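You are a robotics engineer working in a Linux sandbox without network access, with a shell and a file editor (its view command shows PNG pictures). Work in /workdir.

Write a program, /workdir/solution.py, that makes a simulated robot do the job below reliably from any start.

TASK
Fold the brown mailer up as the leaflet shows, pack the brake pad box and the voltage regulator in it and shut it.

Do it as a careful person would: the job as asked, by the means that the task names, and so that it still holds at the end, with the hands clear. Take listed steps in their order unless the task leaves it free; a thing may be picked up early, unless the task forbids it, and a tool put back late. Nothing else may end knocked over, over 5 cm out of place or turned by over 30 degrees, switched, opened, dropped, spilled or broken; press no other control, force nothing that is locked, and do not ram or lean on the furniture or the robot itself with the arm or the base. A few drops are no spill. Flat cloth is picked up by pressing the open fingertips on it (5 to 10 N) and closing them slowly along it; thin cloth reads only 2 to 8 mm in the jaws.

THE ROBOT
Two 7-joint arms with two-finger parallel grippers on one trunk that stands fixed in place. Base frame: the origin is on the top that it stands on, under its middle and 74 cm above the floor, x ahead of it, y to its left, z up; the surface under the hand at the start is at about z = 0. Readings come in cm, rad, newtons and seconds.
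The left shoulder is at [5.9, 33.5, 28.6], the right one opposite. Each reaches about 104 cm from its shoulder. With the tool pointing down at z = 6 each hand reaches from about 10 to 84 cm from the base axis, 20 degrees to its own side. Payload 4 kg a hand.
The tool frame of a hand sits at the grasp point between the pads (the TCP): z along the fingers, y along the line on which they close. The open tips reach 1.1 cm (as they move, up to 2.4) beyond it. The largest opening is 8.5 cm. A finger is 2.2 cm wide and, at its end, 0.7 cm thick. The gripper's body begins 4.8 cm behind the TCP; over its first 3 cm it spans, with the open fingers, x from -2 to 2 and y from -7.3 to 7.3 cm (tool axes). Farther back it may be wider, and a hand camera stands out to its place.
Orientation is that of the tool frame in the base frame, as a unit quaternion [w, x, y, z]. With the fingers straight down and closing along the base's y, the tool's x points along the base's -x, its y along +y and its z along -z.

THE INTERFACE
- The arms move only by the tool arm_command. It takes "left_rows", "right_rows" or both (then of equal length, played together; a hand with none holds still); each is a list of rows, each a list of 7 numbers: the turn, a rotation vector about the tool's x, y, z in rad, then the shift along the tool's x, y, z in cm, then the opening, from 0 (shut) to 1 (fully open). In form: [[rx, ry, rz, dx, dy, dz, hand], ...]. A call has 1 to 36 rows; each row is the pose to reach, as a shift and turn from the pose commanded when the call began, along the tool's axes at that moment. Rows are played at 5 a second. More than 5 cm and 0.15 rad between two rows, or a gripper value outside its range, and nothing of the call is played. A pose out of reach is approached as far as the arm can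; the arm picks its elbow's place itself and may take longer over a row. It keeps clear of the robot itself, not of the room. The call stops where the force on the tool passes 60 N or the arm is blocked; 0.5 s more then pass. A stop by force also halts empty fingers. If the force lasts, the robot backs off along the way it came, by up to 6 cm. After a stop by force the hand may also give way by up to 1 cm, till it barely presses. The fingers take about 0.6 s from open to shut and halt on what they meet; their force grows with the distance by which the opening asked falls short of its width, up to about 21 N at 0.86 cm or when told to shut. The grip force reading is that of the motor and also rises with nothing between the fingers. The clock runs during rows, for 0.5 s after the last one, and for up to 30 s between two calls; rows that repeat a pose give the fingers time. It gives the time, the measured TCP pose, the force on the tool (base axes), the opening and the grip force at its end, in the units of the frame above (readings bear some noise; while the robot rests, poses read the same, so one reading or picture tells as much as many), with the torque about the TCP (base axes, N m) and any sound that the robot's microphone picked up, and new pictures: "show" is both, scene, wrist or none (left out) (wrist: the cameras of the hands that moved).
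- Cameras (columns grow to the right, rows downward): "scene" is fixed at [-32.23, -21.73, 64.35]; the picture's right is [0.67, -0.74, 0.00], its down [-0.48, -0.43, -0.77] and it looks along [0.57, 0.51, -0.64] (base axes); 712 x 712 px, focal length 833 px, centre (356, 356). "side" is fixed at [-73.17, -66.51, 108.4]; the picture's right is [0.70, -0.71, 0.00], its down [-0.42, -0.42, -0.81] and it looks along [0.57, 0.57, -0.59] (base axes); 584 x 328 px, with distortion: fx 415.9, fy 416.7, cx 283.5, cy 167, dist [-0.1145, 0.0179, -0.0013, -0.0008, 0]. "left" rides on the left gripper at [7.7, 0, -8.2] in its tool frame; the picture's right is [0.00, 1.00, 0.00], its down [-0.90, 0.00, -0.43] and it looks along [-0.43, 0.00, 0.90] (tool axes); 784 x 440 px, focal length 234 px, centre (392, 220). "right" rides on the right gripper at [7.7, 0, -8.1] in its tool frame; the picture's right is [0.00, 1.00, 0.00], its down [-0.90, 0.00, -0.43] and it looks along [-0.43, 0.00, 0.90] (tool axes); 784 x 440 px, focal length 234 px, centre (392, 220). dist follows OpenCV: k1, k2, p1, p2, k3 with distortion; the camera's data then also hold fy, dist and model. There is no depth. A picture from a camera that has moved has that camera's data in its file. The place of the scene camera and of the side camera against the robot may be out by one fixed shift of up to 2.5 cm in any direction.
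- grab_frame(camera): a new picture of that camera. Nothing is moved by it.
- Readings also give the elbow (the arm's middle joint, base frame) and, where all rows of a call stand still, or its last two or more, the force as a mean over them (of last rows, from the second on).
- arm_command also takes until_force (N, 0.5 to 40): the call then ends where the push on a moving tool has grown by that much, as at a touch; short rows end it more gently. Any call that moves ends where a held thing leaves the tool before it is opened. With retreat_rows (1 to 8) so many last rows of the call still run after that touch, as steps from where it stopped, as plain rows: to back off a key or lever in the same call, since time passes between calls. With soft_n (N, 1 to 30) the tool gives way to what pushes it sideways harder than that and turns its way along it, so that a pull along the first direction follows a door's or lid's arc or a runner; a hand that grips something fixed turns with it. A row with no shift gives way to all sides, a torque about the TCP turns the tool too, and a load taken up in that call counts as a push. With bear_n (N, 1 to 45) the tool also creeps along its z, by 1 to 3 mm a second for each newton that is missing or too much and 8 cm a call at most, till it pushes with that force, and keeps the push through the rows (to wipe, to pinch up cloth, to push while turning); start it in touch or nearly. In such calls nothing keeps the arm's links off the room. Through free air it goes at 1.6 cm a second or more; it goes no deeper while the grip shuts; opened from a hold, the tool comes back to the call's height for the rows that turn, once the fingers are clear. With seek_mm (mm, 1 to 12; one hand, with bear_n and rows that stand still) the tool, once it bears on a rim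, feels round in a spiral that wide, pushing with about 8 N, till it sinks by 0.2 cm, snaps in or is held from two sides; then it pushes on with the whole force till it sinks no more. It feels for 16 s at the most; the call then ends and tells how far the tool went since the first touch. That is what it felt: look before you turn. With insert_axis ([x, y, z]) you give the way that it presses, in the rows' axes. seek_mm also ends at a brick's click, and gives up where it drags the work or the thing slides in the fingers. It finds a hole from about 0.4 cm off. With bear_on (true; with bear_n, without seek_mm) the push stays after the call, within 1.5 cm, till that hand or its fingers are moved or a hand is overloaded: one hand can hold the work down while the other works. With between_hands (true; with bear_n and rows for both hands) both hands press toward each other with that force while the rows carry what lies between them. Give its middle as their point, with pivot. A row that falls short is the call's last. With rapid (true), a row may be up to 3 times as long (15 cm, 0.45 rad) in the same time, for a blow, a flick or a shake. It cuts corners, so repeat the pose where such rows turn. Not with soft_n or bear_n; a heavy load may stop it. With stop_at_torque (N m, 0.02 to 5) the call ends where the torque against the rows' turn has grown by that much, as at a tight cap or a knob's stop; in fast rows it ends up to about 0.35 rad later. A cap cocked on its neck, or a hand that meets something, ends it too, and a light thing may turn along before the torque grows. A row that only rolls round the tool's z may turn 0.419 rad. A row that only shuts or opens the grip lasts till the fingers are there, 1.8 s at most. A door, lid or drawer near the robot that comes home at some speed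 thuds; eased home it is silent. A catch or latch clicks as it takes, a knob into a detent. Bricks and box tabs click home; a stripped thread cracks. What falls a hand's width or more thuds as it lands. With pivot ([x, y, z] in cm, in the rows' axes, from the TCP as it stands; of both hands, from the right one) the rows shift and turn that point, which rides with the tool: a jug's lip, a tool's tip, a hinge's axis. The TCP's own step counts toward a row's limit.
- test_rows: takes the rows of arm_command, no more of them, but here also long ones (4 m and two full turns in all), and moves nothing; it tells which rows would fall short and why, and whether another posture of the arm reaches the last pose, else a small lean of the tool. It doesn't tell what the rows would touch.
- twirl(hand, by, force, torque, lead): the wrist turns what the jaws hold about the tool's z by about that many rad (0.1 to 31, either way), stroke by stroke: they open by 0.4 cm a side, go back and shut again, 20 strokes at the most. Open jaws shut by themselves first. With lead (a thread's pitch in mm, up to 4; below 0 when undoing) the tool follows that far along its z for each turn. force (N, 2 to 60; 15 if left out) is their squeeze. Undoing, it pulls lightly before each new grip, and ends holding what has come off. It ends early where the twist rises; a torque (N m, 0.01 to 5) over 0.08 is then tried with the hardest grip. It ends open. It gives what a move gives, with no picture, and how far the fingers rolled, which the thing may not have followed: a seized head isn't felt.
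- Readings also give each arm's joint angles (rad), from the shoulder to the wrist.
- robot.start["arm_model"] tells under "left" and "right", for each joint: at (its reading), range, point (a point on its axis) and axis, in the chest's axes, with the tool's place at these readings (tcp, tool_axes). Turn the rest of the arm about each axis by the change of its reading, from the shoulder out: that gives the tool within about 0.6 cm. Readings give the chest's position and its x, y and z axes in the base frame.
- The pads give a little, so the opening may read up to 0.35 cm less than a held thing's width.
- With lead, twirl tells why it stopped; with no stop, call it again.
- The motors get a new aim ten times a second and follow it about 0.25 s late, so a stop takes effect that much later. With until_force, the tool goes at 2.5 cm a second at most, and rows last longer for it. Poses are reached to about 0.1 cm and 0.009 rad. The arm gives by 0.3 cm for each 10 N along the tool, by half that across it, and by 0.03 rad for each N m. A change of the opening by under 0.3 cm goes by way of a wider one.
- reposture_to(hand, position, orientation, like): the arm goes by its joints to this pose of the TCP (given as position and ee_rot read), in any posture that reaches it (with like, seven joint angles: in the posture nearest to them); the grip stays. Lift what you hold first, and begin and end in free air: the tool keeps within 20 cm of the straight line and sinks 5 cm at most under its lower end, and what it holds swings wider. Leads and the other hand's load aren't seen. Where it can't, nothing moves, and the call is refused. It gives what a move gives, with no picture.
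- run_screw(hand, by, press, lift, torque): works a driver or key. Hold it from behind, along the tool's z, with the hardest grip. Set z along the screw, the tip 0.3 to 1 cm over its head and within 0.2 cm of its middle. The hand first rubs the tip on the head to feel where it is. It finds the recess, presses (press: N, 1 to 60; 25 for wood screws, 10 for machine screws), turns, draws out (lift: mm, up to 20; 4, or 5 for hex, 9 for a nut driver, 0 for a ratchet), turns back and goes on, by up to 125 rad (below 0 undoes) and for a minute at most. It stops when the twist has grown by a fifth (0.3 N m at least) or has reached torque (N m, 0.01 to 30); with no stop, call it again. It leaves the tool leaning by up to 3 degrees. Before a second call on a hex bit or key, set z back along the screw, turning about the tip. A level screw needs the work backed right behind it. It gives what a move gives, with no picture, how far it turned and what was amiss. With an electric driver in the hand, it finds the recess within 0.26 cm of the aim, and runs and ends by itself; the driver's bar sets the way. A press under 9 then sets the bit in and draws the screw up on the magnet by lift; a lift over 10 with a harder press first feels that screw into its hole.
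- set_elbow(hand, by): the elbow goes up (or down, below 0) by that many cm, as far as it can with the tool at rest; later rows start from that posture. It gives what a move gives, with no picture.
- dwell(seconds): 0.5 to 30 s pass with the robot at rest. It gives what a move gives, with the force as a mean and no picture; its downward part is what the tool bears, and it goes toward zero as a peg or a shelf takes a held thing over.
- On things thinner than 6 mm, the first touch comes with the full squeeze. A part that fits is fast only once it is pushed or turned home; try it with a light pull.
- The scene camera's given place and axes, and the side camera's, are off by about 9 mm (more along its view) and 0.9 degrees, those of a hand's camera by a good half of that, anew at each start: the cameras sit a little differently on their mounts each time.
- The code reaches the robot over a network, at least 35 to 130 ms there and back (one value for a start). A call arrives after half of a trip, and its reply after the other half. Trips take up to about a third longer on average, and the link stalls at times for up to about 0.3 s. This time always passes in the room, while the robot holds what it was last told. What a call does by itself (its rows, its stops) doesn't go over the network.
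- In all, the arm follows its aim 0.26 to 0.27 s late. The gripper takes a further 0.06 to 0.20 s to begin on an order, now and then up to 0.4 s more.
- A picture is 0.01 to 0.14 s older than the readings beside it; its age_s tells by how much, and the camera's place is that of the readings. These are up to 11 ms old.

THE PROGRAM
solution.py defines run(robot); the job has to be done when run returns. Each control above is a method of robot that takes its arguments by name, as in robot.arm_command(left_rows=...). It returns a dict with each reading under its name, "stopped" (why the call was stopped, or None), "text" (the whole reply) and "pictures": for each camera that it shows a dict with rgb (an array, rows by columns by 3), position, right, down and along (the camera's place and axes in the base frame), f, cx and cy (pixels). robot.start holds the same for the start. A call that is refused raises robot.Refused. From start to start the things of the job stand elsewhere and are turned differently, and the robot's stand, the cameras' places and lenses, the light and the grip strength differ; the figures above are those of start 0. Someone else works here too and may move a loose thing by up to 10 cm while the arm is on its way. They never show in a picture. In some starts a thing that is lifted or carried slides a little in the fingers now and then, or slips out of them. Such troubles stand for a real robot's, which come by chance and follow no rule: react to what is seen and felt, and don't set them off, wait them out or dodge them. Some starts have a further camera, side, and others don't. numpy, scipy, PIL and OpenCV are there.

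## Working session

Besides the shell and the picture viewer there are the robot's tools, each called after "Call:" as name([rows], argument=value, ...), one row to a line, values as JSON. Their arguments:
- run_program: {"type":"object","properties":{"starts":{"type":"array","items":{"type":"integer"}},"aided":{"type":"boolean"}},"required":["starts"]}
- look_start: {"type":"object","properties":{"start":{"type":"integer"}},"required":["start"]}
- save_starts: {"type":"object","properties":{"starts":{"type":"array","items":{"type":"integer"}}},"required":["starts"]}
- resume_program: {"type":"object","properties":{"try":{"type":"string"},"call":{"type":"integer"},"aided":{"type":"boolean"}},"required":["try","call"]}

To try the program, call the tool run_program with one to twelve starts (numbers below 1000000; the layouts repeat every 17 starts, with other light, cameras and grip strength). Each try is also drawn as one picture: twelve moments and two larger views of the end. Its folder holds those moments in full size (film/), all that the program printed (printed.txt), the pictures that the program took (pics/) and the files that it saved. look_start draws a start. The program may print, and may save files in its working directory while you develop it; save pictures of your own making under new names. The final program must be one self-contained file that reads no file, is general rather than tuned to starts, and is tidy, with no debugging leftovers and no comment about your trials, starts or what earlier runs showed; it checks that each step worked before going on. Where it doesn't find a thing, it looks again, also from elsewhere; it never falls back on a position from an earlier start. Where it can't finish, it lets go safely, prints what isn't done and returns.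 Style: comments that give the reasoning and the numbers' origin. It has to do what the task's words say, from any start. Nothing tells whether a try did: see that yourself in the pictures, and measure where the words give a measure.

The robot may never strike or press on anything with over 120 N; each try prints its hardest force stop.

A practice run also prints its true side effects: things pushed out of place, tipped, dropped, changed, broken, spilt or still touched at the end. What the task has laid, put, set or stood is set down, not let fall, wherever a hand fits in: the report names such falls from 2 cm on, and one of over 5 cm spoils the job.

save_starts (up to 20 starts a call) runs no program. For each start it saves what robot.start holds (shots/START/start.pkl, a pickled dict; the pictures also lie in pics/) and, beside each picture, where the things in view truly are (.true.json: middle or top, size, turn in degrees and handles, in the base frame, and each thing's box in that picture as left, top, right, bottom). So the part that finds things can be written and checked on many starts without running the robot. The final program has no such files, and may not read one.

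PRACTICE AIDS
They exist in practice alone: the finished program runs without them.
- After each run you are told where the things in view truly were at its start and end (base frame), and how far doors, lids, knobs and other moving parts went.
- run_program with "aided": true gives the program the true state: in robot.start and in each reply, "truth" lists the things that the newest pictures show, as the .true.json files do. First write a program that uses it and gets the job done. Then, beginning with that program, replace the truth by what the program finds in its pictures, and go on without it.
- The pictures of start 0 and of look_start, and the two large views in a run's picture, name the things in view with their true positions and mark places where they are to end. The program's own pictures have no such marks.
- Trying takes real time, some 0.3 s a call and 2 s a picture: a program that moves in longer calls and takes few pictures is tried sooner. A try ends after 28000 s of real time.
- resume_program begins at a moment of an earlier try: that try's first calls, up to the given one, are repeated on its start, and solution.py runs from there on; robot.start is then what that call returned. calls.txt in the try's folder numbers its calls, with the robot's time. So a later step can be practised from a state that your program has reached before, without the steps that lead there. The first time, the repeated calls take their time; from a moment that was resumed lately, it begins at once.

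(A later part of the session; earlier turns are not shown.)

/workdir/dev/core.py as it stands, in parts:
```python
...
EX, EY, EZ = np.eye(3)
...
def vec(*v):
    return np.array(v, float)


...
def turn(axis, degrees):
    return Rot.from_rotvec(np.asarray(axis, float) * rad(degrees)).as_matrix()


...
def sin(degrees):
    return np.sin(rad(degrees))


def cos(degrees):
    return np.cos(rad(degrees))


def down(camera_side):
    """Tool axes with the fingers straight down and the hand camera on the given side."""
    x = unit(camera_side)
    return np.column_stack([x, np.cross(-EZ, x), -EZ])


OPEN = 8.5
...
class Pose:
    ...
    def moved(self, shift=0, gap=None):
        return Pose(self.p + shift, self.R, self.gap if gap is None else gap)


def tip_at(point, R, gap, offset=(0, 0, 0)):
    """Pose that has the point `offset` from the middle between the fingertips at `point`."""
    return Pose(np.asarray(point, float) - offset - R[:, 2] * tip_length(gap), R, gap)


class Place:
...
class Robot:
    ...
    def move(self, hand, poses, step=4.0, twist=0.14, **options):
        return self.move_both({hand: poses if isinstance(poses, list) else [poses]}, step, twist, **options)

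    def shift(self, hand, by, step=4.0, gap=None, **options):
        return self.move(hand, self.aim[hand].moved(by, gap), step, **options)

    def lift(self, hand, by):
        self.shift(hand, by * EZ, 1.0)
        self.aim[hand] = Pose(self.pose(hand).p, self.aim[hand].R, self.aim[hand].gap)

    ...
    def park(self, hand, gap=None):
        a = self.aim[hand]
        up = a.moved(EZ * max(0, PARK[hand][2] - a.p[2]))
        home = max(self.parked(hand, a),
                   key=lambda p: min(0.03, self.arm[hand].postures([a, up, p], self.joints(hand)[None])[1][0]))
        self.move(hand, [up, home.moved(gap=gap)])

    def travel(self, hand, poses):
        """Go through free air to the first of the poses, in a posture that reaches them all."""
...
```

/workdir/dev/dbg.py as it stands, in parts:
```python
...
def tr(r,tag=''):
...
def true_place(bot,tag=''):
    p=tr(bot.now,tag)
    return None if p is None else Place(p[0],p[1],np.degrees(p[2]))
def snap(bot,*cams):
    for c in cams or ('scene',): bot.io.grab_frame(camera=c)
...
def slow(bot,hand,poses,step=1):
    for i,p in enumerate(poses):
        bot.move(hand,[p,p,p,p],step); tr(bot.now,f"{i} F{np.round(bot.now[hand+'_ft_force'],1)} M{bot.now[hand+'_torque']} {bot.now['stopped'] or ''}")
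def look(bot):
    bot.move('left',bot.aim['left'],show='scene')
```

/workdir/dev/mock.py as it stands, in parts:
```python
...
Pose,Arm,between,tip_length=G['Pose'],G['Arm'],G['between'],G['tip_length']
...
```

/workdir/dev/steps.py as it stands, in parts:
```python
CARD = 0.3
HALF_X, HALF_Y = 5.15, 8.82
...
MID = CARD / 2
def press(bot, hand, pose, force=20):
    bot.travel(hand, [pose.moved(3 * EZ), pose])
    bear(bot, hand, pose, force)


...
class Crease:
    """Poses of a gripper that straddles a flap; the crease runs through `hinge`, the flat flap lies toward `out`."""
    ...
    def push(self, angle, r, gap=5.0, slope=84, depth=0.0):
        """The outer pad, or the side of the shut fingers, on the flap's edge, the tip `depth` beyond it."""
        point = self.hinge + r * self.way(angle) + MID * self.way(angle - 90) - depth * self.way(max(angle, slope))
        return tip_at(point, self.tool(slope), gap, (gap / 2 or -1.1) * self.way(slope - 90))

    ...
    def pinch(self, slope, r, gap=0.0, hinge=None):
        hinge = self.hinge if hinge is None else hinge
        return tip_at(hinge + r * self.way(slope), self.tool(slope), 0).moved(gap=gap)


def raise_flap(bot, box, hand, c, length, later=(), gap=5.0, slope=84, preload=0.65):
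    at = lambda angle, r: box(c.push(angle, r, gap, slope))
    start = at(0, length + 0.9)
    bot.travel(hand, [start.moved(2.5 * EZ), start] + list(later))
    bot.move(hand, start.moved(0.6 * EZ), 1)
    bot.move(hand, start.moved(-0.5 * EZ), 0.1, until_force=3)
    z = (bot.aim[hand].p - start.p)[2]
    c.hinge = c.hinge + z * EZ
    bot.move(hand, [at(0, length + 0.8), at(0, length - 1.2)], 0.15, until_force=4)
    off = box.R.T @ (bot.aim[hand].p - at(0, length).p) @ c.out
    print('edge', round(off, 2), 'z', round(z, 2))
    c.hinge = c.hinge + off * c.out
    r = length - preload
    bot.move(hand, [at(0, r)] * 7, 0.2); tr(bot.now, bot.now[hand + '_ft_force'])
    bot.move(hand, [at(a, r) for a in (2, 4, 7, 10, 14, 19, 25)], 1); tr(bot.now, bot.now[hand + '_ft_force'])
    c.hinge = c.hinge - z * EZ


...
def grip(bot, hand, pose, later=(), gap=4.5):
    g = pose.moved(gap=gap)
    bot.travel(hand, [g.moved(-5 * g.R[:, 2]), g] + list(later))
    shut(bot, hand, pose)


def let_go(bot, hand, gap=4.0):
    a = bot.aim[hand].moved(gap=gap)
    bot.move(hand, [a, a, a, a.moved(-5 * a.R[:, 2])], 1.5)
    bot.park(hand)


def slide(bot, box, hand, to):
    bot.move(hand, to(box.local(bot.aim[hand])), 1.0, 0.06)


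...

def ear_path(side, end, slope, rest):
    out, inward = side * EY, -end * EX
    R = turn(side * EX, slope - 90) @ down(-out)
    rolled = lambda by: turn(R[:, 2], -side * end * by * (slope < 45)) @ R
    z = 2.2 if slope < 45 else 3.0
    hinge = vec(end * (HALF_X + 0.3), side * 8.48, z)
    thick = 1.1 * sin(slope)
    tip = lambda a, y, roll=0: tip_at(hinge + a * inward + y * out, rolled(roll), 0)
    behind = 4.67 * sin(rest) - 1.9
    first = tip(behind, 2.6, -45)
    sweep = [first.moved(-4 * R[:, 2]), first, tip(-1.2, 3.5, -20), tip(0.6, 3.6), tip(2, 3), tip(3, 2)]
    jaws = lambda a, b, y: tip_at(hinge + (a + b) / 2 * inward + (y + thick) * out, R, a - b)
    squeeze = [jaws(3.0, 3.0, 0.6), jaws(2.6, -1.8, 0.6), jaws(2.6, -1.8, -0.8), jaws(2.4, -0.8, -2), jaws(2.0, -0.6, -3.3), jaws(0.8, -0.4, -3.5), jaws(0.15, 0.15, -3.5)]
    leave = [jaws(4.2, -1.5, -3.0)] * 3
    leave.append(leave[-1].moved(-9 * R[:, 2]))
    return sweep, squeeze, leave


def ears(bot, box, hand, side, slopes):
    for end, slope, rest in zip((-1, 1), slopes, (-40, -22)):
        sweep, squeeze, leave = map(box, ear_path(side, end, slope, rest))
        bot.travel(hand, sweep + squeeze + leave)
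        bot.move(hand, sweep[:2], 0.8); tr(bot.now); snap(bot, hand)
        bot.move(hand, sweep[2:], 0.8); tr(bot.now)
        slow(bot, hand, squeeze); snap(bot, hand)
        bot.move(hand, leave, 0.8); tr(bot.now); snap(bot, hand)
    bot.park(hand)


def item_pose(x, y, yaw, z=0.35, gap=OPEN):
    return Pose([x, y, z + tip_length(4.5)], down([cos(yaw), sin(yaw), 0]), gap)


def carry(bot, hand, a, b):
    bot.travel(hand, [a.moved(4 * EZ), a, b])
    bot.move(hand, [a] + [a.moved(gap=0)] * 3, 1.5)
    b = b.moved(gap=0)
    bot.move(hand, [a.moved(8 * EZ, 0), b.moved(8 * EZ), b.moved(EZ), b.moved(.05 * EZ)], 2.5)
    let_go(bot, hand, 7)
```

```bash
cd /workdir/dev; ./LS; ./V p13 p12 p11 p10 p9 p8
```

```text
027_start7
TR 237.4 ([26.8, 17.2, 0.2], 0.0, 0) lBe=-19 rBe=-19
travel left room 0.05 [-0.6 0.1 -0.1 2. 0. 1.1 2.8] [ 0.3 0.6 -0. 2.5 0.3 0. 2.5]
TR 246.2 ([26.8, 17.2, 0.2], 0.2, 0) F=92 B=79 L=-15 lFe=-40 rFe=-40 lBe=-19 rBe=-19
TR 256.9 ([26.8, 17.2, 0.2], 0.2, 0) F=92 B=79 lFe=-40 rFe=-40 lBe=-19
TR 260.1 ([27.2, 17.5, 0.6], 1.7, 3) F=116 B=79 lFe=-40 rFe=24 lBe=-19 rBe=-19 lO=3 rO=-11 rT=7
TR 0 F[ -6.7 -13.8 6.6] M[-0.1, 0.03, -0.04] 261.6 ([27.3, 17.6, 0.6], 1.7, 3) F=117 B=79 lFe=-40 rFe=24 lBe=-19 rBe=-18 lO=3 rO=-11 rT=8 rI=1
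TR 1 F[-3.3 -3.4 1.4] M[0.05, -0.04, -0.05] 263.5 ([27.3, 17.7, 0.3], 1.9, 1) F=105 B=79 lFe=-40 rFe=22 lBe=-18 lO=1 rO=-4 rT=3 rI=1
TR 2 F[-3.4 -6.5 2.8] M[0.03, -0.06, -0.17] 265.2 ([27.3, 17.7, 0.4], 1.9, 2) F=110 B=79 lFe=-40 rFe=22 lBe=-18 lO=2 rO=-7 rT=4 rI=1
TR 3 F[-4.3 -5.8 2.3] M[0.03, -0.04, -0.1] 266.9 ([27.3, 17.7, 0.5], 1.9, 2) F=115 B=79 lFe=-40 rFe=22 lBe=-18 rBe=-18 lO=2 rO=-9 rT=6
TR 4 F[-2.5 -2.6 1.8] M[-0.06, 0.0, -0.02] 268.6 ([27.3, 17.7, 0.3], 1.9, 1) F=114 B=79 lFe=-40 rFe=13 lBe=-18 rBe=-18 lO=1 rO=-4 rT=3
TR 5 F[-2.5 0. 1.6] M[0.0, 0.04, -0.03] 270.1 ([27.3, 17.7, 0.2], 1.9, 0) F=106 B=79 lFe=-40 rFe=12 lBe=-18 rBe=-18 rO=-2 rT=1
TR 6 F[-0.2 0. 0. ] M[0.01, 0.01, 0.02] 271.7 ([27.3, 17.7, 0.2], 1.9, 0) F=100 B=79 lFe=-40 rFe=5 lBe=-18 rBe=-18 rT=1
TR 276.1 ([27.3, 17.6, 0.2], 2.0, 0) F=92 B=79 L=-15 lFe=-40 lBe=-18
travel right room 0.23 [-0.1 0.3 0. 2.4 1.9 -1.2 0.3] [ 0.3 0.9 -0. 2.5 1.1 -1.1 0.3]
TR 290.4 ([26.8, 17.8, 0.2], 0.5, 0) F=92 B=80 lFe=-40 lBe=-18 rBe=-42 rT=1 rI=1
TR 293.5 ([26.6, 18.1, 0.2], -0.1, 0) F=92 B=74 lFe=-40 lBe=-18 rBe=58 rT=1 rI=1
TR 0 F[-0.2 -0.2 -0.5] M[-0.01, -0.01, 0.0] 295.0 ([26.6, 18.1, 0.2], 0.0, 0) F=92 B=74 lFe=-40 lBe=-18 rBe=68 rT=1 rI=1
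TR 1 F[ 0.8 -0.9 -0.5] M[0.03, 0.0, -0.01] 296.9 ([26.6, 18.1, 0.2], 0.0, 0) F=92 B=76 lFe=-40 lBe=-18 rBe=65 rT=1 rI=1
TR 2 F[ 1. -1.5 -0.4] M[0.0, -0.01, 0.03] 298.5 ([26.6, 18.1, 0.2], 0.0, 0) F=92 B=75 lFe=-40 lBe=-18 rBe=89 rT=1 rI=1
TR 3 F[ 0.6 -1.1 -0.8] M[0.0, -0.01, 0.01] 300.2 ([26.6, 18.1, 0.2], 0.0, 0) F=92 B=72 lFe=-40 lBe=-18 rBe=111 rT=1 rI=1
TR 4 F[-1. 0. 0.9] M[0.03, 0.03, -0.01] 302.4 ([26.6, 18.1, 0.2], 0.0, 0) F=92 B=77 lFe=-40 lBe=-18 rBe=139 rT=1 rI=1
TR 5 F[-0.5 -1.3 -0.3] M[0.01, 0.1, 0.04] 303.9 ([26.6, 18.1, 0.2], -0.0, 0) F=92 B=79 lFe=-40 lBe=-18 rBe=169 rT=1
TR 6 F[-2.5 -2.8 1.1] M[-0.05, 0.34, 0.23] 305.6 ([26.6, 18.1, 0.2], -0.0, 0) F=92 B=84 lFe=-40 lBe=-18 rBe=172 rT=1
TR 310.0 ([26.6, 18.1, 0.2], -0.0, 0) F=92 B=73 lFe=-40 lBe=-18 rBe=95 rT=1 rI=1
TR 335.5 ([26.6, 17.9, 0.2], 0.0, 0) F=92 B=73 L=-17 lFe=-40 lBe=-18 rBe=95 rT=1 rI=1
travel left room 0.21 [-0.6 0.1 -0.1 2. 0. 1.1 2. ] [-1.4 1. -0.5 2.3 -0.2 0.8 2.7]
 go l 345.6 [16.4 32.3 4.4] err [-0.02 1.91 1.03] 0.004 F [-0.2, -0.2, 0.4] w 0.0 other [0. 0. 0.] [-4. -7. 30.] q [-1.2 1. 0. 2.4 -0.5 0.8 2.5] ["left hand out of reach, approached as far as the arm can: row 5 (row 5: the arm would meet the robot's body; short by 0.8 cm and 0.0 rad)"]
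TR 345.6 ([26.6, 18.0, 0.2], -0.0, 0) F=92 B=73 lFe=-40 rBe=95 rT=1 rI=1
TR 348.8 ([26.6, 17.5, 0.2], 1.0, 0) F=93 B=73 lFe=73 lBe=-18 rBe=95 rT=1 rI=1
TR 0 F[ 0.9 0.8 -0.6] M[-0.01, 0.02, -0.01] 350.3 ([26.6, 17.5, 0.2], 1.0, 0) F=91 B=73 lFe=86 lBe=-18 rBe=95 rT=1 rI=1
TR 1 F[-0.1 1.5 -0.2] M[-0.02, 0.03, 0.05] 352.2 ([26.6, 17.5, 0.2], 1.0, 0) F=87 B=73 lFe=87 lBe=-18 rBe=95 rT=1 rI=1
TR 2 F[-0.1 1. -0.8] M[0.01, 0.02, 0.0] 353.9 ([26.6, 17.5, 0.2], 1.0, 0) F=87 B=73 lFe=112 lBe=-18 rBe=95 rT=1 rI=1
TR 3 F[ 0.9 0.9 -0.5] M[-0.01, -0.03, 0.0] 355.6 ([26.6, 17.5, 0.2], 1.0, 0) F=85 B=73 lFe=130 lBe=-18 rBe=95 rT=1 rI=1
TR 4 F[0. 1.7 0.9] M[0.0, -0.02, 0.02] 357.2 ([26.6, 17.5, 0.2], 1.0, 0) F=85 B=73 lFe=148 lBe=-18 rBe=95 rT=1 rI=1
TR 5 F[0.5 1. 0.4] M[0.0, -0.01, 0.01] 359.4 ([26.6, 17.5, 0.2], 1.0, 0) F=88 B=73 lFe=167 lBe=-18 rBe=95 rT=1 rI=1
TR 6 F[0.6 1.2 0.4] M[0.01, -0.02, 0.22] 361.3 ([26.6, 17.5, 0.2], 1.0, 0) F=89 B=73 lFe=172 lBe=-18 rBe=95 rT=1 rI=1
TR 365.7 ([26.6, 17.5, 0.2], 1.0, 0) F=76 B=73 lFe=92 lBe=-18 rBe=95 rT=1 rI=1
TR 384.8 ([26.6, 17.6, 0.2], 1.0, 0) F=76 B=73 lBe=-18 rBe=95 rT=1 rI=1
TR 387.8 ([26.6, 17.6, 0.2], 1.0, 0) F=76 B=87 lFe=92 lBe=73 rBe=95 rT=1
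TR 0 F[0.8 1.4 0.3] M[0.03, 0.02, -0.02] 389.2 ([26.6, 17.6, 0.2], 1.0, 0) F=76 B=86 lFe=92 lBe=88 rBe=95 rT=1
TR 1 F[0.7 1.5 0.3] M[-0.01, -0.01, -0.04] 391.1 ([26.6, 17.6, 0.2], 1.0, 0) F=76 B=72 lFe=92 lBe=90 rBe=95 rT=1
TR 2 F[-0.5 0.3 0.3] M[0.02, 0.04, -0.03] 392.8 ([26.6, 17.6, 0.2], 1.0, 0) F=76 B=71 lFe=92 lBe=114 rBe=95 rT=1 rI=1
TR 3 F[-0.7 0.5 -0.4] M[-0.01, 0.02, -0.02] 394.5 ([26.6, 17.6, 0.2], 1.0, 0) F=76 B=74 lFe=92 lBe=134 rBe=95 rT=1 rI=1
TR 4 F[-1.2 0.4 -0.6] M[0.01, 0.02, -0.05] 396.2 ([26.6, 17.6, 0.2], 1.0, 0) F=76 B=78 lFe=92 lBe=151 rBe=95 rT=1 rI=1
TR 5 F[-1.9 0.1 0.5] M[0.05, 0.06, -0.02] 397.6 ([26.6, 17.6, 0.2], 1.0, 0) F=76 B=79 L=-16 lFe=92 lBe=172 rBe=95 rT=1
TR 6 F[-4.5 2. 0.5] M[0.11, 0.23, -0.32] 399.5 ([26.8, 17.6, 0.2], 0.5, 0) F=76 B=86 L=-15 lFe=92 lBe=172 rBe=95 rT=1
TR 404.0 ([26.8, 17.6, 0.2], 0.5, 0) F=76 B=72 lBe=97 rBe=95 rT=1 rI=1
['027_start7/pics/133_right.png', '027_start7/pics/143_right.png', '027_start7/pics/145_right.png', '027_start7/pics/151_right.png', '027_start7/pics/161_right.png', '027_start7/pics/163_right.png']
```

```bash
cd /workdir/dev; ./V p13 p12 p7 p6 p5 p2
```

```text
['027_start7/pics/133_right.png', '027_start7/pics/143_right.png', '027_start7/pics/178_left.png', '027_start7/pics/188_left.png', '027_start7/pics/190_left.png', '027_start7/pics/208_left.png']
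```

View /tmp/v.png

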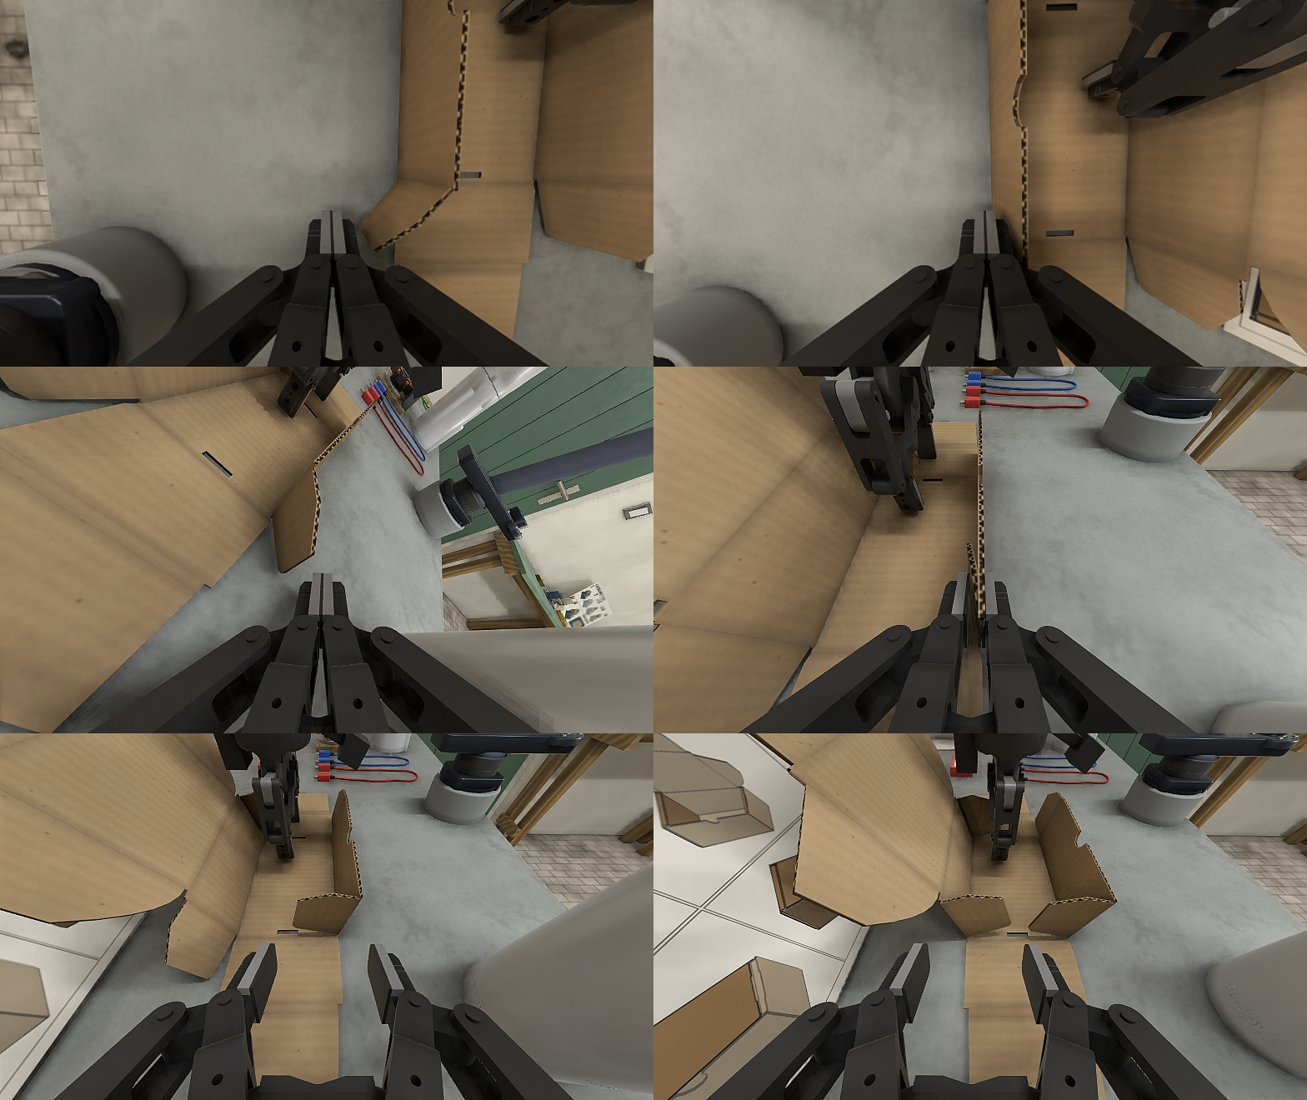

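```bash
cd /workdir/dev
python3 - <<'E'
s=open('steps.py').read()
a=s.index("def ear_path"); b=s.index("def item_pose")
s=s[:a]+'''def ear_path(side, end, slope, rest):
    out, inward = side * EY, -end * EX
    R = turn(side * EX, slope - 90) @ down(-out)
    hinge = vec(end * (HALF_X + MID), side * 8.48, 1.8)
    thick = 1.1 * sin(slope)
    if slope < 45:
        tip = lambda a, y, roll=0: tip_at(hinge + a * inward + y * out, turn(R[:, 2], side * end * roll) @ R, 0)
        first = tip(4.67 * sin(rest) - 2.1, 2.6, 45)
        sweep = [first.moved(-4 * R[:, 2]), first, tip(-1.2, 3.5, 20), tip(0.6, 3.6), tip(2, 3), tip(3, 2)]
    else:
        way = lambda a: cos(a) * out + sin(a) * inward
        tip = lambda a: tip_at(hinge + 3.9 * way(a) + thick * way(a - 90), turn(EZ, side * end * (max(a, -25) - 90)) @ R, 0)
        sweep = [tip(rest - 20).moved(6 * EZ), tip(rest - 20)] + [tip(a) for a in range(-20, 81, 20)]
    jaws = lambda a, b, y: tip_at(hinge + (a + b) / 2 * inward + (y + thick) * out + thick * EZ * np.clip(-y, 0, 1), R, a - b)
    squeeze = [jaws(3.0, 3.0, 0.4), jaws(2.6, -1.5, 0.4), jaws(2.6, -1.5, -0.8), jaws(2.4, -0.5, -2), jaws(2.0, -0.3, -3.3), jaws(1.0, -0.2, -3.5), jaws(0.4, 0.4, -3.5)]
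    leave = [jaws(1.3, 0, -3.5), jaws(4.5, 0.1, -3.0), jaws(4.5, 0.1, -0.5), jaws(4.5, 0, 2)]
    leave.append(leave[-1].moved(-6 * R[:, 2]))
    return sweep, squeeze, leave


def ears(bot, box, hand, side, slopes):
    for end, slope, rest in zip((-1, 1), slopes, (-40, -22)):
        sweep, squeeze, leave = map(box, ear_path(side, end, slope, rest))
        bot.travel(hand, sweep + squeeze + leave)
        bot.move(hand, sweep[:2], 0.8); tr(bot.now)
        bot.move(hand, sweep[2:], 0.8); tr(bot.now)
        bot.move(hand, squeeze + squeeze[-1:] * 3, 0.35); tr(bot.now, bot.now[hand + '_gripper_width'])
        bot.move(hand, leave, 0.4); tr(bot.now)
    bot.park(hand)


def side_wall(bot, box, hand, side):
    out = side * EY
    c = Crease([2.5, side * HALF_Y, MID], out, -out)
    length = 12.98
    lean = turn(EY, 4 if hand == 'left' else 0)

    def rising():
        path = []
        for angle, slope, depth, spin in ((30, 88, 0.3, 0), (40, 80, 0.6, 0), (50, 68, 1, 0), (60, 56, 1.4, 0), (70, 50, 1.8, 30), (80, 50, 1.8, 60), (90, 50, 1.8, 90)):
            a = c.push(angle, length - 0.1, 0, slope, depth)
            path.append(Pose(a.p - spin / 90 * 1.5 * EX, turn(a.R[:, 2], side * spin) @ a.R, 0))
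        return box(path)

    def jaws(ya, za, yb, zb, shut=False):
        a, b = vec(1, side * ya, za), vec(1, side * yb, zb)
        R = lean @ turn(side * EX, -np.degrees(np.arctan2(za - zb, yb - ya))) @ down(-EX)
        return box(tip_at(a, R, 0) if shut else tip_at((a + b) / 2, R, np.linalg.norm(a - b)))

    roll = [jaws(7.7, 10.3, 11.9, 6.8, True), jaws(6.1, 9.4, 10.3, 5.9, True), jaws(6.1, 9.4, 10.3, 5.9), jaws(5.1, 8, 9.3, 5), jaws(4.8, 6.8, 9.1, 4.8),
            jaws(5, 4.9, 9.05, 3.8), jaws(6.3, 3.2, 9, 3), jaws(7.6, 2.6, 9, 2.6), jaws(8.5, 2.6, 9, 2.6, True)]
    raise_flap(bot, box, hand, c, length, rising() + roll, 0, 89, 0.5)
    slow(bot, hand, rising())
    slow(bot, hand, roll[:3], 0.4); snap(bot, hand)
    slow(bot, hand, roll[3:6], 0.4); snap(bot, hand)
    slow(bot, hand, roll[6:], 0.4); snap(bot, hand)
    a = bot.aim[hand].moved(gap=5)
    bot.move(hand, [a, a, a], 0.4); tr(bot.now)
    bot.shift(hand, 8 * EZ); tr(bot.now); snap(bot, hand)


'''+s[b:]
open('steps.py','w').write(s)
E
cat > m2.py <<'E'
def go(bot,box):
    c=Crease([-HALF_X,-3,MID],-EX,EY)
    grip(bot,'right',box(c.pinch(90,3))); slide(bot,box,'right',Place(28.3,17,0)); let_go(bot,'right'); box=true_place(bot) or Place(28.3,17,0)
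    press(bot, 'left', box(tip_at([2.3, 7.5, CARD], down(-EX), OPEN)), 25); tr(bot.now)
    ears(bot,box,'right',-1,(78,30))
    bot.lift('left',2); bot.park('left')
    press(bot, 'right', box(tip_at([1, -2, CARD], down(-EX), 3)), 30); tr(bot.now)
    ears(bot,box,'left',1,(30,30)); snap(bot)
    side_wall(bot,box,'left',1)
def run(robot):
    bot=Robot(robot); look(bot)
    go(bot,true_place(bot))
def dry(robot):
    go(Robot(robot),Place(27,17,0))
E
./B m2.py; python3 mock.py 7; grep travel /tmp/log.txt
```

```text
18 ears:440<go:489<dry:498 | hands 1.22 vision/camera
19 ears:441<go:489<dry:498 | hands 1.20 vision/camera
22 travel:229<ears:437<go:489 | right leaflet 0.27 block[37.  0.  5.]
23 ears:438<go:489<dry:498 | right leaflet -0.67 block[37.  4.  3.]; right table 1.11 link[37.  4.  3.]
24 ears:439<go:489<dry:498 | right table 1.23 link[37.  4.  3.]; right leaflet 0.01 block[37.  4.  3.]
39 ears:438<go:492<dry:498 | left table 1.11 link[18. 30.  3.]
40 ears:439<go:492<dry:498 | left table 1.19 link[19. 30.  3.]
46 travel:229<ears:437<go:492 | left leaflet 0.27 block[37. 34.  5.]
47 ears:438<go:492<dry:498 | left leaflet -0.67 block[37. 30.  3.]; left table 1.11 link[37. 30.  3.]
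48 ears:439<go:492<dry:498 | left table 1.23 link[37. 30.  3.]; left leaflet 0.01 block[37. 30.  3.]
66 slow:262<side_wall:466<go:493 | left IK 0.05 [-1.1  0.6 -0.6  2.3 -0.4  0.8  3. ][30. 32. 12.]
70 slow:262<side_wall:467<go:493 | hands 1.06 finger/link
71 slow:262<side_wall:467<go:493 | hands 0.93 finger/link
73 slow:262<side_wall:468<go:493 | hands 0.16 finger/link
74 slow:262<side_wall:468<go:493 | hands 0.12 finger/link
75 slow:262<side_wall:468<go:493 | hands -1.35 link/link
77 slow:262<side_wall:469<go:493 | hands -1.29 link/link
78 slow:262<side_wall:469<go:493 | hands -1.24 link/link
79 slow:262<side_wall:469<go:493 | hands -1.00 link/link
81 side_wall:471<go:493<dry:498 | hands -1.30 link/link
82 side_wall:472<go:493<dry:498 | hands -0.29 link/link
calls 83 time 232
travel right room 0.82 [ 0.7  0.2  0.   1.9 -0.   1.1  0.9] [ 1.2  0.7 -0.   1.7  0.   0.7  0.3]
travel left room 0.19 [-0.6  0.1 -0.1  2.   0.   1.1  2.8] [ 0.3  0.6 -0.   2.5  0.3  0.1  2.6]
travel right room 0.84 [ 0.8  0.2  0.1  1.9 -0.   1.1 -1.8] [ 0.6  0.5 -0.5  2.1  0.4  0.4  0.2]
travel right room 0.24 [-0.1  0.3  0.   2.4  1.9 -1.2  0.3] [ 0.2  1.   0.   2.4  1.2 -1.1  0.3]
travel right room 0.75 [ 0.7  0.2  0.1  1.9 -0.   1.1  2. ] [ 1.1  0.9 -0.   1.5  0.   0.8  2. ]
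travel left room 0.27 [-0.6  0.1 -0.2  2.   0.   1.1  1.9] [-1.3  1.  -0.5  2.2 -0.2  0.9  2.7]
travel left room 0.32 [-1.1  0.7 -0.2  1.6  2.7 -1.7  0.3] [-0.8  1.   0.1  2.1  2.4 -1.2 -0. ]
travel left room 0.09 [-0.7  0.1 -0.2  2.   0.   1.1  1.9] [-0.   0.5 -0.4  2.4  0.5  0.4  2.3]
```

```bash
cd /workdir/dev; sed -i 's/tip_at(\[1, -2, CARD\], down(-EX), 3)/tip_at([1.5, -7.5, CARD], down(-EX), OPEN)/' m2.py; ./B m2.py; python3 mock.py 7 | grep side_wall
```

```text
66 slow:262<side_wall:466<go:493 | left IK 0.05 [-1.1  0.6 -0.6  2.3 -0.4  0.8  3. ][30. 32. 12.]
```

Call:
resume_program(try="026_start7", call=91, aided=true)

```text
start 7: the program ran to its end; ended at 504 s after 85 calls; force stops 0; side effects: returns is still touched; returns lid is still touched; returns right dust is still touched; returns right back ear is still touched; returns right side is still touched; picture: runs/028_start7/film.png
truly, at the start (base frame, cm): brown mailer middle [9.0, 14.6, 0.2], turned -91.0 degrees; brake pad box middle [27.0, -3.2, 0.9], turned -22.0 degrees; brown mailer inside top [9.4, 14.6, 0.3], turned -91.0 degrees; voltage regulator middle [26.6, 44.3, 0.9], turned 151.0 degrees; mailer leaflet middle [50.0, 21.8, 13.3], turned -89.0 degrees; brown mailer tuck flap middle [33.2, 14.2, 0.2], turned to -0.0 degrees (shut 90.0, open 0.0); brown mailer right lid wing middle [25.3, 4.3, 0.2], turned to 0.0 degrees (shut 90.0, open 0.0); brown mailer lid middle [25.5, 14.3, 0.2], turned to -0.0 degrees (shut 90.0, open 0.0); brown mailer left lid wing middle [25.6, 24.3, 0.2], turned to 0.0 degrees (shut 90.0, open 0.0); brown mailer back wall middle [17.3, 14.5, 0.2], turned to -0.0 degrees (shut 90.0, open 0.0); brown mailer right back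 ear middle [17.0, 3.7, 0.2], turned to 0.0 degrees (shut 90.0, open 0.0); red plug middle [23.2, -11.4, 0.7], turned -90.0 degrees; brown mailer left back ear middle [17.4, 25.2, 0.2], turned to 0.0 degrees (shut 90.0, open 0.0); red plug middle [23.2, -16.6, 0.7], turned -90.0 degrees; blue plug middle [23.2, -19.9, 0.7], turned -90.0 degrees
truly, at the end (base frame, cm): brown mailer middle [28.1, 17.4, 0.2], turned -91.0 degrees; brake pad box middle [35.0, -18.1, 0.9], turned -90.0 degrees; brown mailer inside top [28.5, 17.4, 0.3], turned -91.0 degrees; voltage regulator middle [32.0, 46.0, 0.9], turned 180.0 degrees; brown mailer right back ear middle [31.3, 9.3, 3.4], turned to 100.9 degrees (shut 90.0, open 0.0); brown mailer right outer wall middle [27.9, 5.4, 0.2], turned to -0.0 degrees (shut 90.0, open 0.0); brown mailer right front ear middle [25.0, 8.7, 3.2], turned to 84.4 degrees (shut 90.0, open 0.0); brown mailer left lid wing middle [36.4, 27.2, 10.9], turned to -0.2 degrees (shut 90.0, open 0.0); brown mailer right wall top middle [27.8, 1.9, 0.2], turned to 0.5 degrees (shut 90.0, open 0.0); brown mailer back wall middle [33.7, 17.3, 3.3], turned to 83.2 degrees (shut 90.0, open 0.0); brown mailer left back ear middle [31.6, 25.7, 3.4], turned to 92.2 degrees (shut 90.0, open 0.0); brown mailer left front ear middle [25.4, 26.3, 3.2], turned to 81.8 degrees (shut 90.0, open 0.0); brown mailer front wall middle [22.9, 17.5, 3.3], turned to 88.7 degrees (shut 90.0, open 0.0); brown mailer lid middle [36.2, 17.2, 10.9], turned to -18.8 degrees (shut 90.0, open 0.0); brown mailer right lid wing middle [36.0, 7.2, 10.9], turned to -1.2 degrees (shut 90.0, open 0.0); brown mailer right inner wall middle [27.7, -1.5, 0.2], turned to -0.0 degrees (shut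 90.0, open 0.0)
truly, parts that move: brown mailer tuck flap turns from 90 (shut) to 0 (open) degrees: -0 at the start, -3.7 to -0 on the way, -3.6 at the end; brown mailer right lid wing turns from 90 (shut) to 0 (open) degrees: 0 at the start, -1.3 to 0.3 on the way, -1.2 at the end; brown mailer lid turns from 90 (shut) to 0 (open) degrees: -0 at the start, -27.2 to -0 on the way, -18.8 at the end; brown mailer left lid wing turns from 90 (shut) to 0 (open) degrees: 0 at the start, -0.2 to 0.3 on the way, -0.2 at the end; brown mailer back wall turns from 90 (shut) to 0 (open) degrees: -0 at the start, -0 to 84.9 on the way, 83.2 at the end; brown mailer right back ear turns from 90 (shut) to 0 (open) degrees: 0 at the start, -18.6 to 172 on the way, 100.9 at the end; brown mailer left back ear turns from 90 (shut) to 0 (open) degrees: 0 at the start, -18.6 to 172 on the way, 92.2 at the end; brown mailer right inner wall turns from 90 (shut) to 0 (open) degrees: -0 at the start, -0 to -0 on the way, -0 at the end
```

```bash
cd /workdir/dev; ./LS; ./V p4 p3 p2 p1
```

```text
028_start7
TR 237.4 ([26.8, 17.2, 0.2], 0.0, 0) lBe=-19 rBe=-19
TR 256.2 ([28.3, 17.0, 0.2], -0.1, 0) T=-4 rBe=-19
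travel left room 0.19 [-0.6 0.1 -0.1 2. 0. 1.1 2.8] [ 0.3 0.6 -0. 2.5 0.3 0.1 2.6]
TR 265.2 ([28.3, 17.0, 0.2], -0.1, 0) F=90 B=79 L=-15 lFe=-40 rFe=-40 lBe=-19 rBe=-19
TR 279.7 ([28.3, 17.0, 0.2], -0.3, 0) F=90 B=79 L=-15 lFe=-40 rFe=-40 lBe=-18
TR 284.2 ([28.3, 17.0, 0.2], -0.3, 0) F=90 B=79 lFe=-40 rFe=84 lBe=-18 rBe=-18
TR 0.8 296.3 ([28.3, 17.0, 0.2], -0.3, 0) F=91 B=79 lFe=-40 rFe=172 lBe=-18 rBe=-18
TR 305.0 ([28.3, 16.9, 0.2], 0.0, 0) F=90 B=79 lFe=-40 rFe=82 lBe=-18
travel right room 0.24 [-0.2 0.4 -0.1 2.4 1.9 -1.1 0.3] [ 0.2 1. 0. 2.5 1.2 -1.1 0.3]
TR 319.5 ([28.3, 16.9, 0.2], 0.0, 0) F=90 B=79 lFe=-40 lBe=-18 rBe=-18
TR 322.4 ([28.3, 16.9, 0.2], 0.0, 0) F=90 B=80 lFe=-40 rFe=82 lBe=-18 rBe=72
TR 0.88 334.3 ([28.2, 16.9, 0.2], -0.5, 0) F=90 B=85 L=-27 lFe=-40 rFe=82 lBe=-18 rBe=172
TR 343.1 ([28.0, 16.9, 0.2], -1.7, 0) F=90 B=80 lFe=-40 lBe=-18 rBe=102
TR 366.4 ([28.0, 16.9, 0.2], -1.7, 0) F=90 B=80 L=-18 lFe=-40 rFe=84 lBe=-18 rBe=102
travel left room 0.27 [-0.6 0.1 -0.2 2. 0. 1.1 1.9] [-1.3 1. -0.5 2.2 -0.2 0.9 2.7]
TR 377.2 ([28.1, 16.9, 0.2], -1.7, 0) F=90 B=80 lFe=-40 rFe=84 rBe=102
TR 380.3 ([28.1, 16.9, 0.2], -1.7, 0) F=93 B=80 lFe=66 rFe=84 lBe=-18 rBe=102
TR 0.79 392.4 ([28.1, 16.9, 0.2], -1.9, 0) F=91 B=80 lFe=172 rFe=84 lBe=-18 rBe=102
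TR 401.2 ([28.1, 17.3, 0.2], -1.6, 0) F=90 B=80 lFe=82 rFe=84 rBe=100
TR 419.2 ([28.1, 17.3, 0.2], -1.2, 0) F=90 B=80 rFe=84 lBe=-18 rBe=100
TR 422.1 ([28.1, 17.3, 0.2], -1.2, 0) F=90 B=80 lFe=82 rFe=84 lBe=74 rBe=100
TR 0.86 428.8 ([28.0, 17.2, 0.2], -0.9, 0) F=90 B=85 L=-22 lFe=82 rFe=84 lBe=172 rBe=102
TR 437.6 ([28.1, 17.4, 0.2], -1.0, 0) F=89 B=84 lFe=82 rFe=84 lBe=77 rBe=100
travel left room 0.09 [-0.7 0.1 -0.2 2. 0. 1.1 1.9] [-0. 0.5 -0.4 2.4 0.5 0.4 2.3]
edge 0.46 z 0.05
TR [0.0, 11.6, -0.5] 463.6 ([28.1, 17.4, 0.2], -1.2, 0) F=89 B=84 L=-20 rFe=84 rBe=100 rW=-1
TR [0.6, 3.9, 1.1] 466.2 ([28.1, 17.4, 0.2], -1.2, 0) F=89 B=84 rFe=84 rBe=100 lO=10 lT=15 lI=14 rW=-1
TR 0 F[ 0.5 0.5 -0.2] M[-0.02, 0.01, -0.01] 467.7 ([28.1, 17.4, 0.2], -1.2, 0) F=89 B=84 rFe=84 rBe=100 lO=1 lT=-1 lI=-1 rW=-1
TR 1 F[ 0.4 -0.9 0.3] M[-0.02, 0.02, 0.04] 469.4 ([28.1, 17.4, 0.2], -1.2, 0) F=89 B=84 rFe=84 rBe=101 lO=1 lT=-1 lI=-1 rW=-1
TR 2 F[ 0.3 -0.2 -0.1] M[0.02, -0.03, 0.0] 471.1 ([28.1, 17.4, 0.2], -1.2, 0) F=89 B=84 rFe=84 lBe=77 rBe=101 lT=-1 lI=-1 rW=-1
TR 3 F[ 0.4 -0.1 0.7] M[0.0, -0.01, 0.01] 472.8 ([28.1, 17.4, 0.2], -1.2, 0) F=89 B=84 rFe=84 lBe=77 rBe=101 lT=-1 lI=-1 rW=-1
TR 4 F[-0.7 0.6 -0.2] M[0.01, -0.03, -0.01] 474.8 ([28.1, 17.4, 0.2], -1.2, 0) F=89 B=84 lFe=82 rFe=84 lBe=77 rBe=101 lT=-1 rW=-1
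TR 5 F[ 0.3 -0.3 -0.5] M[0.04, 0.02, 0.01] 476.9 ([28.1, 17.4, 0.2], -1.2, 0) F=89 B=84 lFe=82 rFe=84 lBe=77 rBe=101 lO=1 rW=-1
TR 6 F[ 0.1 0.2 -0.3] M[0.01, 0.01, -0.02] 479.0 ([28.1, 17.4, 0.2], -1.2, 0) F=89 B=84 lFe=82 rFe=84 lBe=77 rBe=101 lO=1 rW=-1
TR 0 F[0.9 0.2 0.1] M[0.01, -0.01, -0.01] 481.6 ([28.1, 17.4, 0.2], -1.2, 0) F=89 B=84 L=-20 lFe=82 rFe=84 lBe=77 rBe=101 rW=-1
TR 1 F[ 0.3 0.5 -0.3] M[0.01, -0.03, -0.05] 483.9 ([28.1, 17.4, 0.2], -1.2, 0) F=89 B=83 L=-20 lFe=82 rFe=84 lBe=77 rBe=101 rW=-1
TR 2 F[ 0.6 0.5 -0.4] M[-0.02, 0.01, -0.04] 486.6 ([28.1, 17.4, 0.2], -1.2, 0) F=89 B=83 L=-19 lFe=82 rFe=84 lBe=77 rBe=101 lO=1 lT=-1
TR 0 F[ 0. -0.5 0.4] M[0.01, -0.06, 0.01] 488.9 ([28.1, 17.4, 0.2], -1.2, 0) F=89 B=83 L=-19 lFe=82 rFe=84 lBe=85 rBe=101 lO=1 lT=-1
TR 1 F[-0.1 -0.2 0.6] M[0.01, 0.01, 0.0] 490.5 ([28.1, 17.4, 0.2], -1.0, 0) F=89 B=83 L=-19 lFe=82 rFe=84 lBe=87 rBe=101 lO=1 lT=-1
TR 2 F[-0.7 0.1 0. ] M[0.01, 0.02, -0.03] 493.1 ([28.1, 17.4, 0.2], -1.0, 0) F=89 B=83 L=-19 lFe=82 rFe=84 lBe=89 rBe=101 lO=1 lT=-1
TR 0 F[-0.6 -0.1 0.5] M[-0.01, 0.01, 0.01] 495.2 ([28.1, 17.4, 0.2], -1.0, 0) F=89 B=83 L=-19 lFe=82 rFe=84 lBe=94 rBe=101 lO=1 lT=-1
TR 1 F[ 0.7 -0.4 0. ] M[-0.01, 0.01, -0.01] 496.9 ([28.1, 17.4, 0.2], -1.0, 0) F=89 B=83 lFe=82 rFe=84 lBe=94 rBe=101 lO=1 lT=-1 rW=-1
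TR 2 F[0.2 2.3 1.4] M[0.07, 0.0, 0.15] 498.6 ([28.1, 17.4, 0.2], -1.0, 0) F=89 B=83 lFe=82 rFe=84 lBe=92 rBe=101 lO=1 lT=-1 lI=-1
TR 502.4 ([28.1, 17.4, 0.2], -1.0, 0) F=89 B=83 lFe=82 rFe=84 lBe=92 rBe=101 lO=1 lT=-1 rW=-1
TR 503.4 ([28.1, 17.4, 0.2], -0.9, 0) F=89 B=83 L=-19 lFe=82 rFe=84 lBe=92 rBe=101 rW=-1
['028_start7/pics/207_left.png', '028_start7/pics/212_left.png', '028_start7/pics/216_left.png', '028_start7/pics/219_left.png']
```

```bash
cd /workdir/dev; ./L | grep -B5 -A4 "^edge" | cut -c1-260; grep -n "43[5-9]\.\|44[0-9]\." ../runs/028*/calls.txt; ./L 3 | grep -B2 -A3 "^edge" | cut -c1-200
```

```text
 go l 453.7 [34. 48. 23.9] err [-0.01 -0.02 -0.06] 0.005 F [-0.2, 0.4, 0.4] w 0.0 other [ 0.2 0.4 -0.1] [-2. -2. 28.] q [-0.7 0.1 -0.2 2. 0. 1.1 1.9] 
 go l 456.0 [30.8 40.7 4.8] err [-0.01 -0.16 -0.03] 0.002 F [0.8, 0.6, 0.3] w 0.0 other [ 0.2 0.4 -0.1] [-3. -2. 28.] q [-0.4 0.5 -0.1 2.4 0.2 0.3 1.7] 
 go l 457.2 [30.8 40.7 2.9] err [-0.06 -0.1 -0.11] 0.001 F [0.1, -0.1, -0.3] w 0.0 other [ 0.2 0.4 -0.1] [-3. -1. 29.] q [-0.4 0.5 -0.1 2.5 0.2 0.2 1.7] 
 go l 459.4 [30.9 40.9 2.4] err [0.02 0.03 0.56] 0.003 F [0.1, -0.1, 0.4] w 0.0 other [ 0.2 0.4 -0.1] [-2. -1. 29.] q [-0.4 0.6 -0.1 2.5 0.2 0.1 1.7] stopped in row 8 (left hand): the force on the tool changed by as much as was asked; the c 
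 go l 461.2 [30.8 40.4 2.4] err [-0.02 1.65 0.03] 0.003 F [0.1, 0.5, 0.2] w 0.0 other [ 0.2 0.4 -0.1] [-2. -2. 29.] q [-0.4 0.6 -0.1 2.5 0.2 0.1 1.7] stopped in row 6 (left hand): the force on the tool changed by as much as was asked; the c 
edge 0.46 z 0.05
 go l 463.6 [30.9 40.4 2.5] err [0.08 0.46 0.11] 0.013 F [0.0, 11.6, -0.5] w 0.0 other [ 0.2 0.3 -0.1] [-2. -2. 29.] q [-0.4 0.5 -0.1 2.5 0.2 0.1 1.7] 
TR [0.0, 11.6, -0.5] 463.6 ([28.1, 17.4, 0.2], -1.2, 0) F=89 B=84 L=-20 rFe=84 rBe=100 rW=-1
 go l 466.2 [30.9 38.9 7.7] err [0.04 0.07 0.02] 0.006 F [0.6, 3.9, 1.1] w 0.0 other [ 0.2 0.3 -0.1] [-3. -2. 30.] q [-0.4 0.4 -0.2 2.4 0.2 0.4 1.7] 
TR [0.6, 3.9, 1.1] 466.2 ([28.1, 17.4, 0.2], -1.2, 0) F=89 B=84 rFe=84 rBe=100 lO=10 lT=15 lI=14 rW=-1
143:143 436.7 s arm_command
144:144 437.6 s arm_command
145:145 440.9 s arm_command
146:146 441.1 s grab_frame
147:147 443.0 s arm_command
 go l 80.6 [34.7 14.1 2.4] err [ 0.04 -0.01 0.54] 0.003 F [-0.6, 1.6, 1.1] w 4.95 other [0. 0. 0.] [-2. -6. 26.] q [ 0.3 0.7 -0.4 2.1 0.4 0.5 0.7] stopped in row 8 (left hand): the force on the tool c
 go l 83.2 [33.8 14.2 2.5] err [1.23 0.04 0.05] 0.003 F [1.5, 0.3, -0.1] w 4.99 other [0. 0. 0.] [-3. -5. 25.] q [ 0.3 0.7 -0.4 2.1 0.4 0.5 0.7] stopped in row 10 (left hand): the force on the tool ch
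edge 0.03 z 0.05
 go l 85.9 [33.7 14.2 2.5] err [0.51 0.04 0.05] 0.011 F [8.2, 3.1, -0.1] w 5.15 other [0. 0. 0.] [-3. -5. 25.] q [ 0.3 0.7 -0.4 2.1 0.4 0.5 0.6] 
TR [8.2, 3.1, -0.1] 85.9 ([9.0, 14.7, 0.2], -0.9, 0) T=1
 go l 88.0 [33.2 14.2 4.6] err [0.42 0.04 0.02] 0.013 F [8.6, 1.9, -0.5] w 5.15 other [0. 0. 0.] [-2. -4. 25.] q [ 0.3 0.6 -0.4 2.1 0.4 0.5 0.7] 
--
 go r 203.7 [13.2 15. 2.4] err [ 0.04 -0. 0.54] 0.006 F [0.5, -0.1, 0.4] w 0.0 other [0. 0. 0.] [-2. -0. 40.] q [ 1.3 0.8 -0.2 1.7 0.3 0.7 1.4] stopped in row 9 (right hand): the force on the tool cha
 go r 206.4 [14.1 15.1 2.4] err [-1.18 0.06 -0.01] 0.007 F [-0.4, 0.8, -0.2] w 0.0 other [0. 0. 0.] [-3. -0. 40.] q [ 1.2 0.8 -0.3 1.7 0.3 0.7 1.5] stopped in row 10 (right hand): the force on the too
edge -0.03 z 0.05
 go r 209.1 [14.2 15. 2.4] err [-0.66 -0.02 0.01] 0.012 F [-8.7, -1.1, 0.5] w 0.0 other [0. 0. 0.] [-1. 0. 39.] q [ 1.2 0.8 -0.3 1.7 0.3 0.7 1.5] 
TR [-8.7, -1.1, 0.5] 209.1 ([26.8, 17.2, 0.2], 0.0, 0) F=1 B=80 L=-15 lBe=-19
 go r 211.1 [14.7 15. 4.6] err [-0.63 -0.06 -0.15] 0.014 F [-10.3, -1.6, -1.2] w 0.0 other [ 0.1 0. -0. ] [-2. 0. 40.] q [ 1.2 0.8 -0.3 1.7 0.3 0.7 1.5] 
```

```bash
cd /workdir/dev
python3 - <<'E'
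s=open('steps.py').read()
s=s.replace("""    bot.move(hand, [at(a, r) for a in (2, 4, 7, 10, 14, 19, 25)], 1); tr(bot.now, bot.now[hand + '_ft_force'])
""","""    bot.move(hand, [box(c.push(np.degrees(h / length), r, gap, slope - lean * h / 2.5)) for h in (0.2, 0.45, 0.8, 1.2, 1.6, 2, 2.5)], 1, 0.07); tr(bot.now, bot.now[hand + '_ft_force'])
""").replace("slope=84, preload=0.65):","slope=84, preload=0.65, lean=0):")
s=s.replace("((30, 88, 0.3, 0), (40, 80, 0.6, 0), (50, 68, 1, 0), (60, 56, 1.4, 0), (70, 50, 1.8, 30), (80, 50, 1.8, 60), (90, 50, 1.8, 90))","((16, 56, 0.6, 0), (22, 50, 1.2, 0), (35, 50, 1.6, 0), (50, 50, 1.6, 0), (60, 50, 1.6, 0), (70, 50, 1.8, 30), (80, 50, 1.8, 60), (90, 50, 1.8, 90))")
s=s.replace("0, 89, 0.5)","0, 89, 0.4, 26)")
s=s.replace("leave = [jaws(1.3, 0, -3.5), jaws(4.5","leave = [jaws(1.1, -0.3, -3.5)] * 4 + [jaws(4.5")
open('steps.py','w').write(s)
E
cat > m2.py <<'E'
def go(bot,box):
    side_wall(bot,box,'left',1)
def run(robot):
    bot=Robot(robot)
    go(bot,true_place(bot))
def dry(robot):
    go(Robot(robot),Place(28,17,0))
E
./B m2.py; python3 mock.py 7
```

```text
14 slow:262<side_wall:466<go:486 | left IK 0.09 [-1.1  0.6 -0.6  2.3 -0.4  0.7  3. ][30. 32. 12.]
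calls 31 time 56
```

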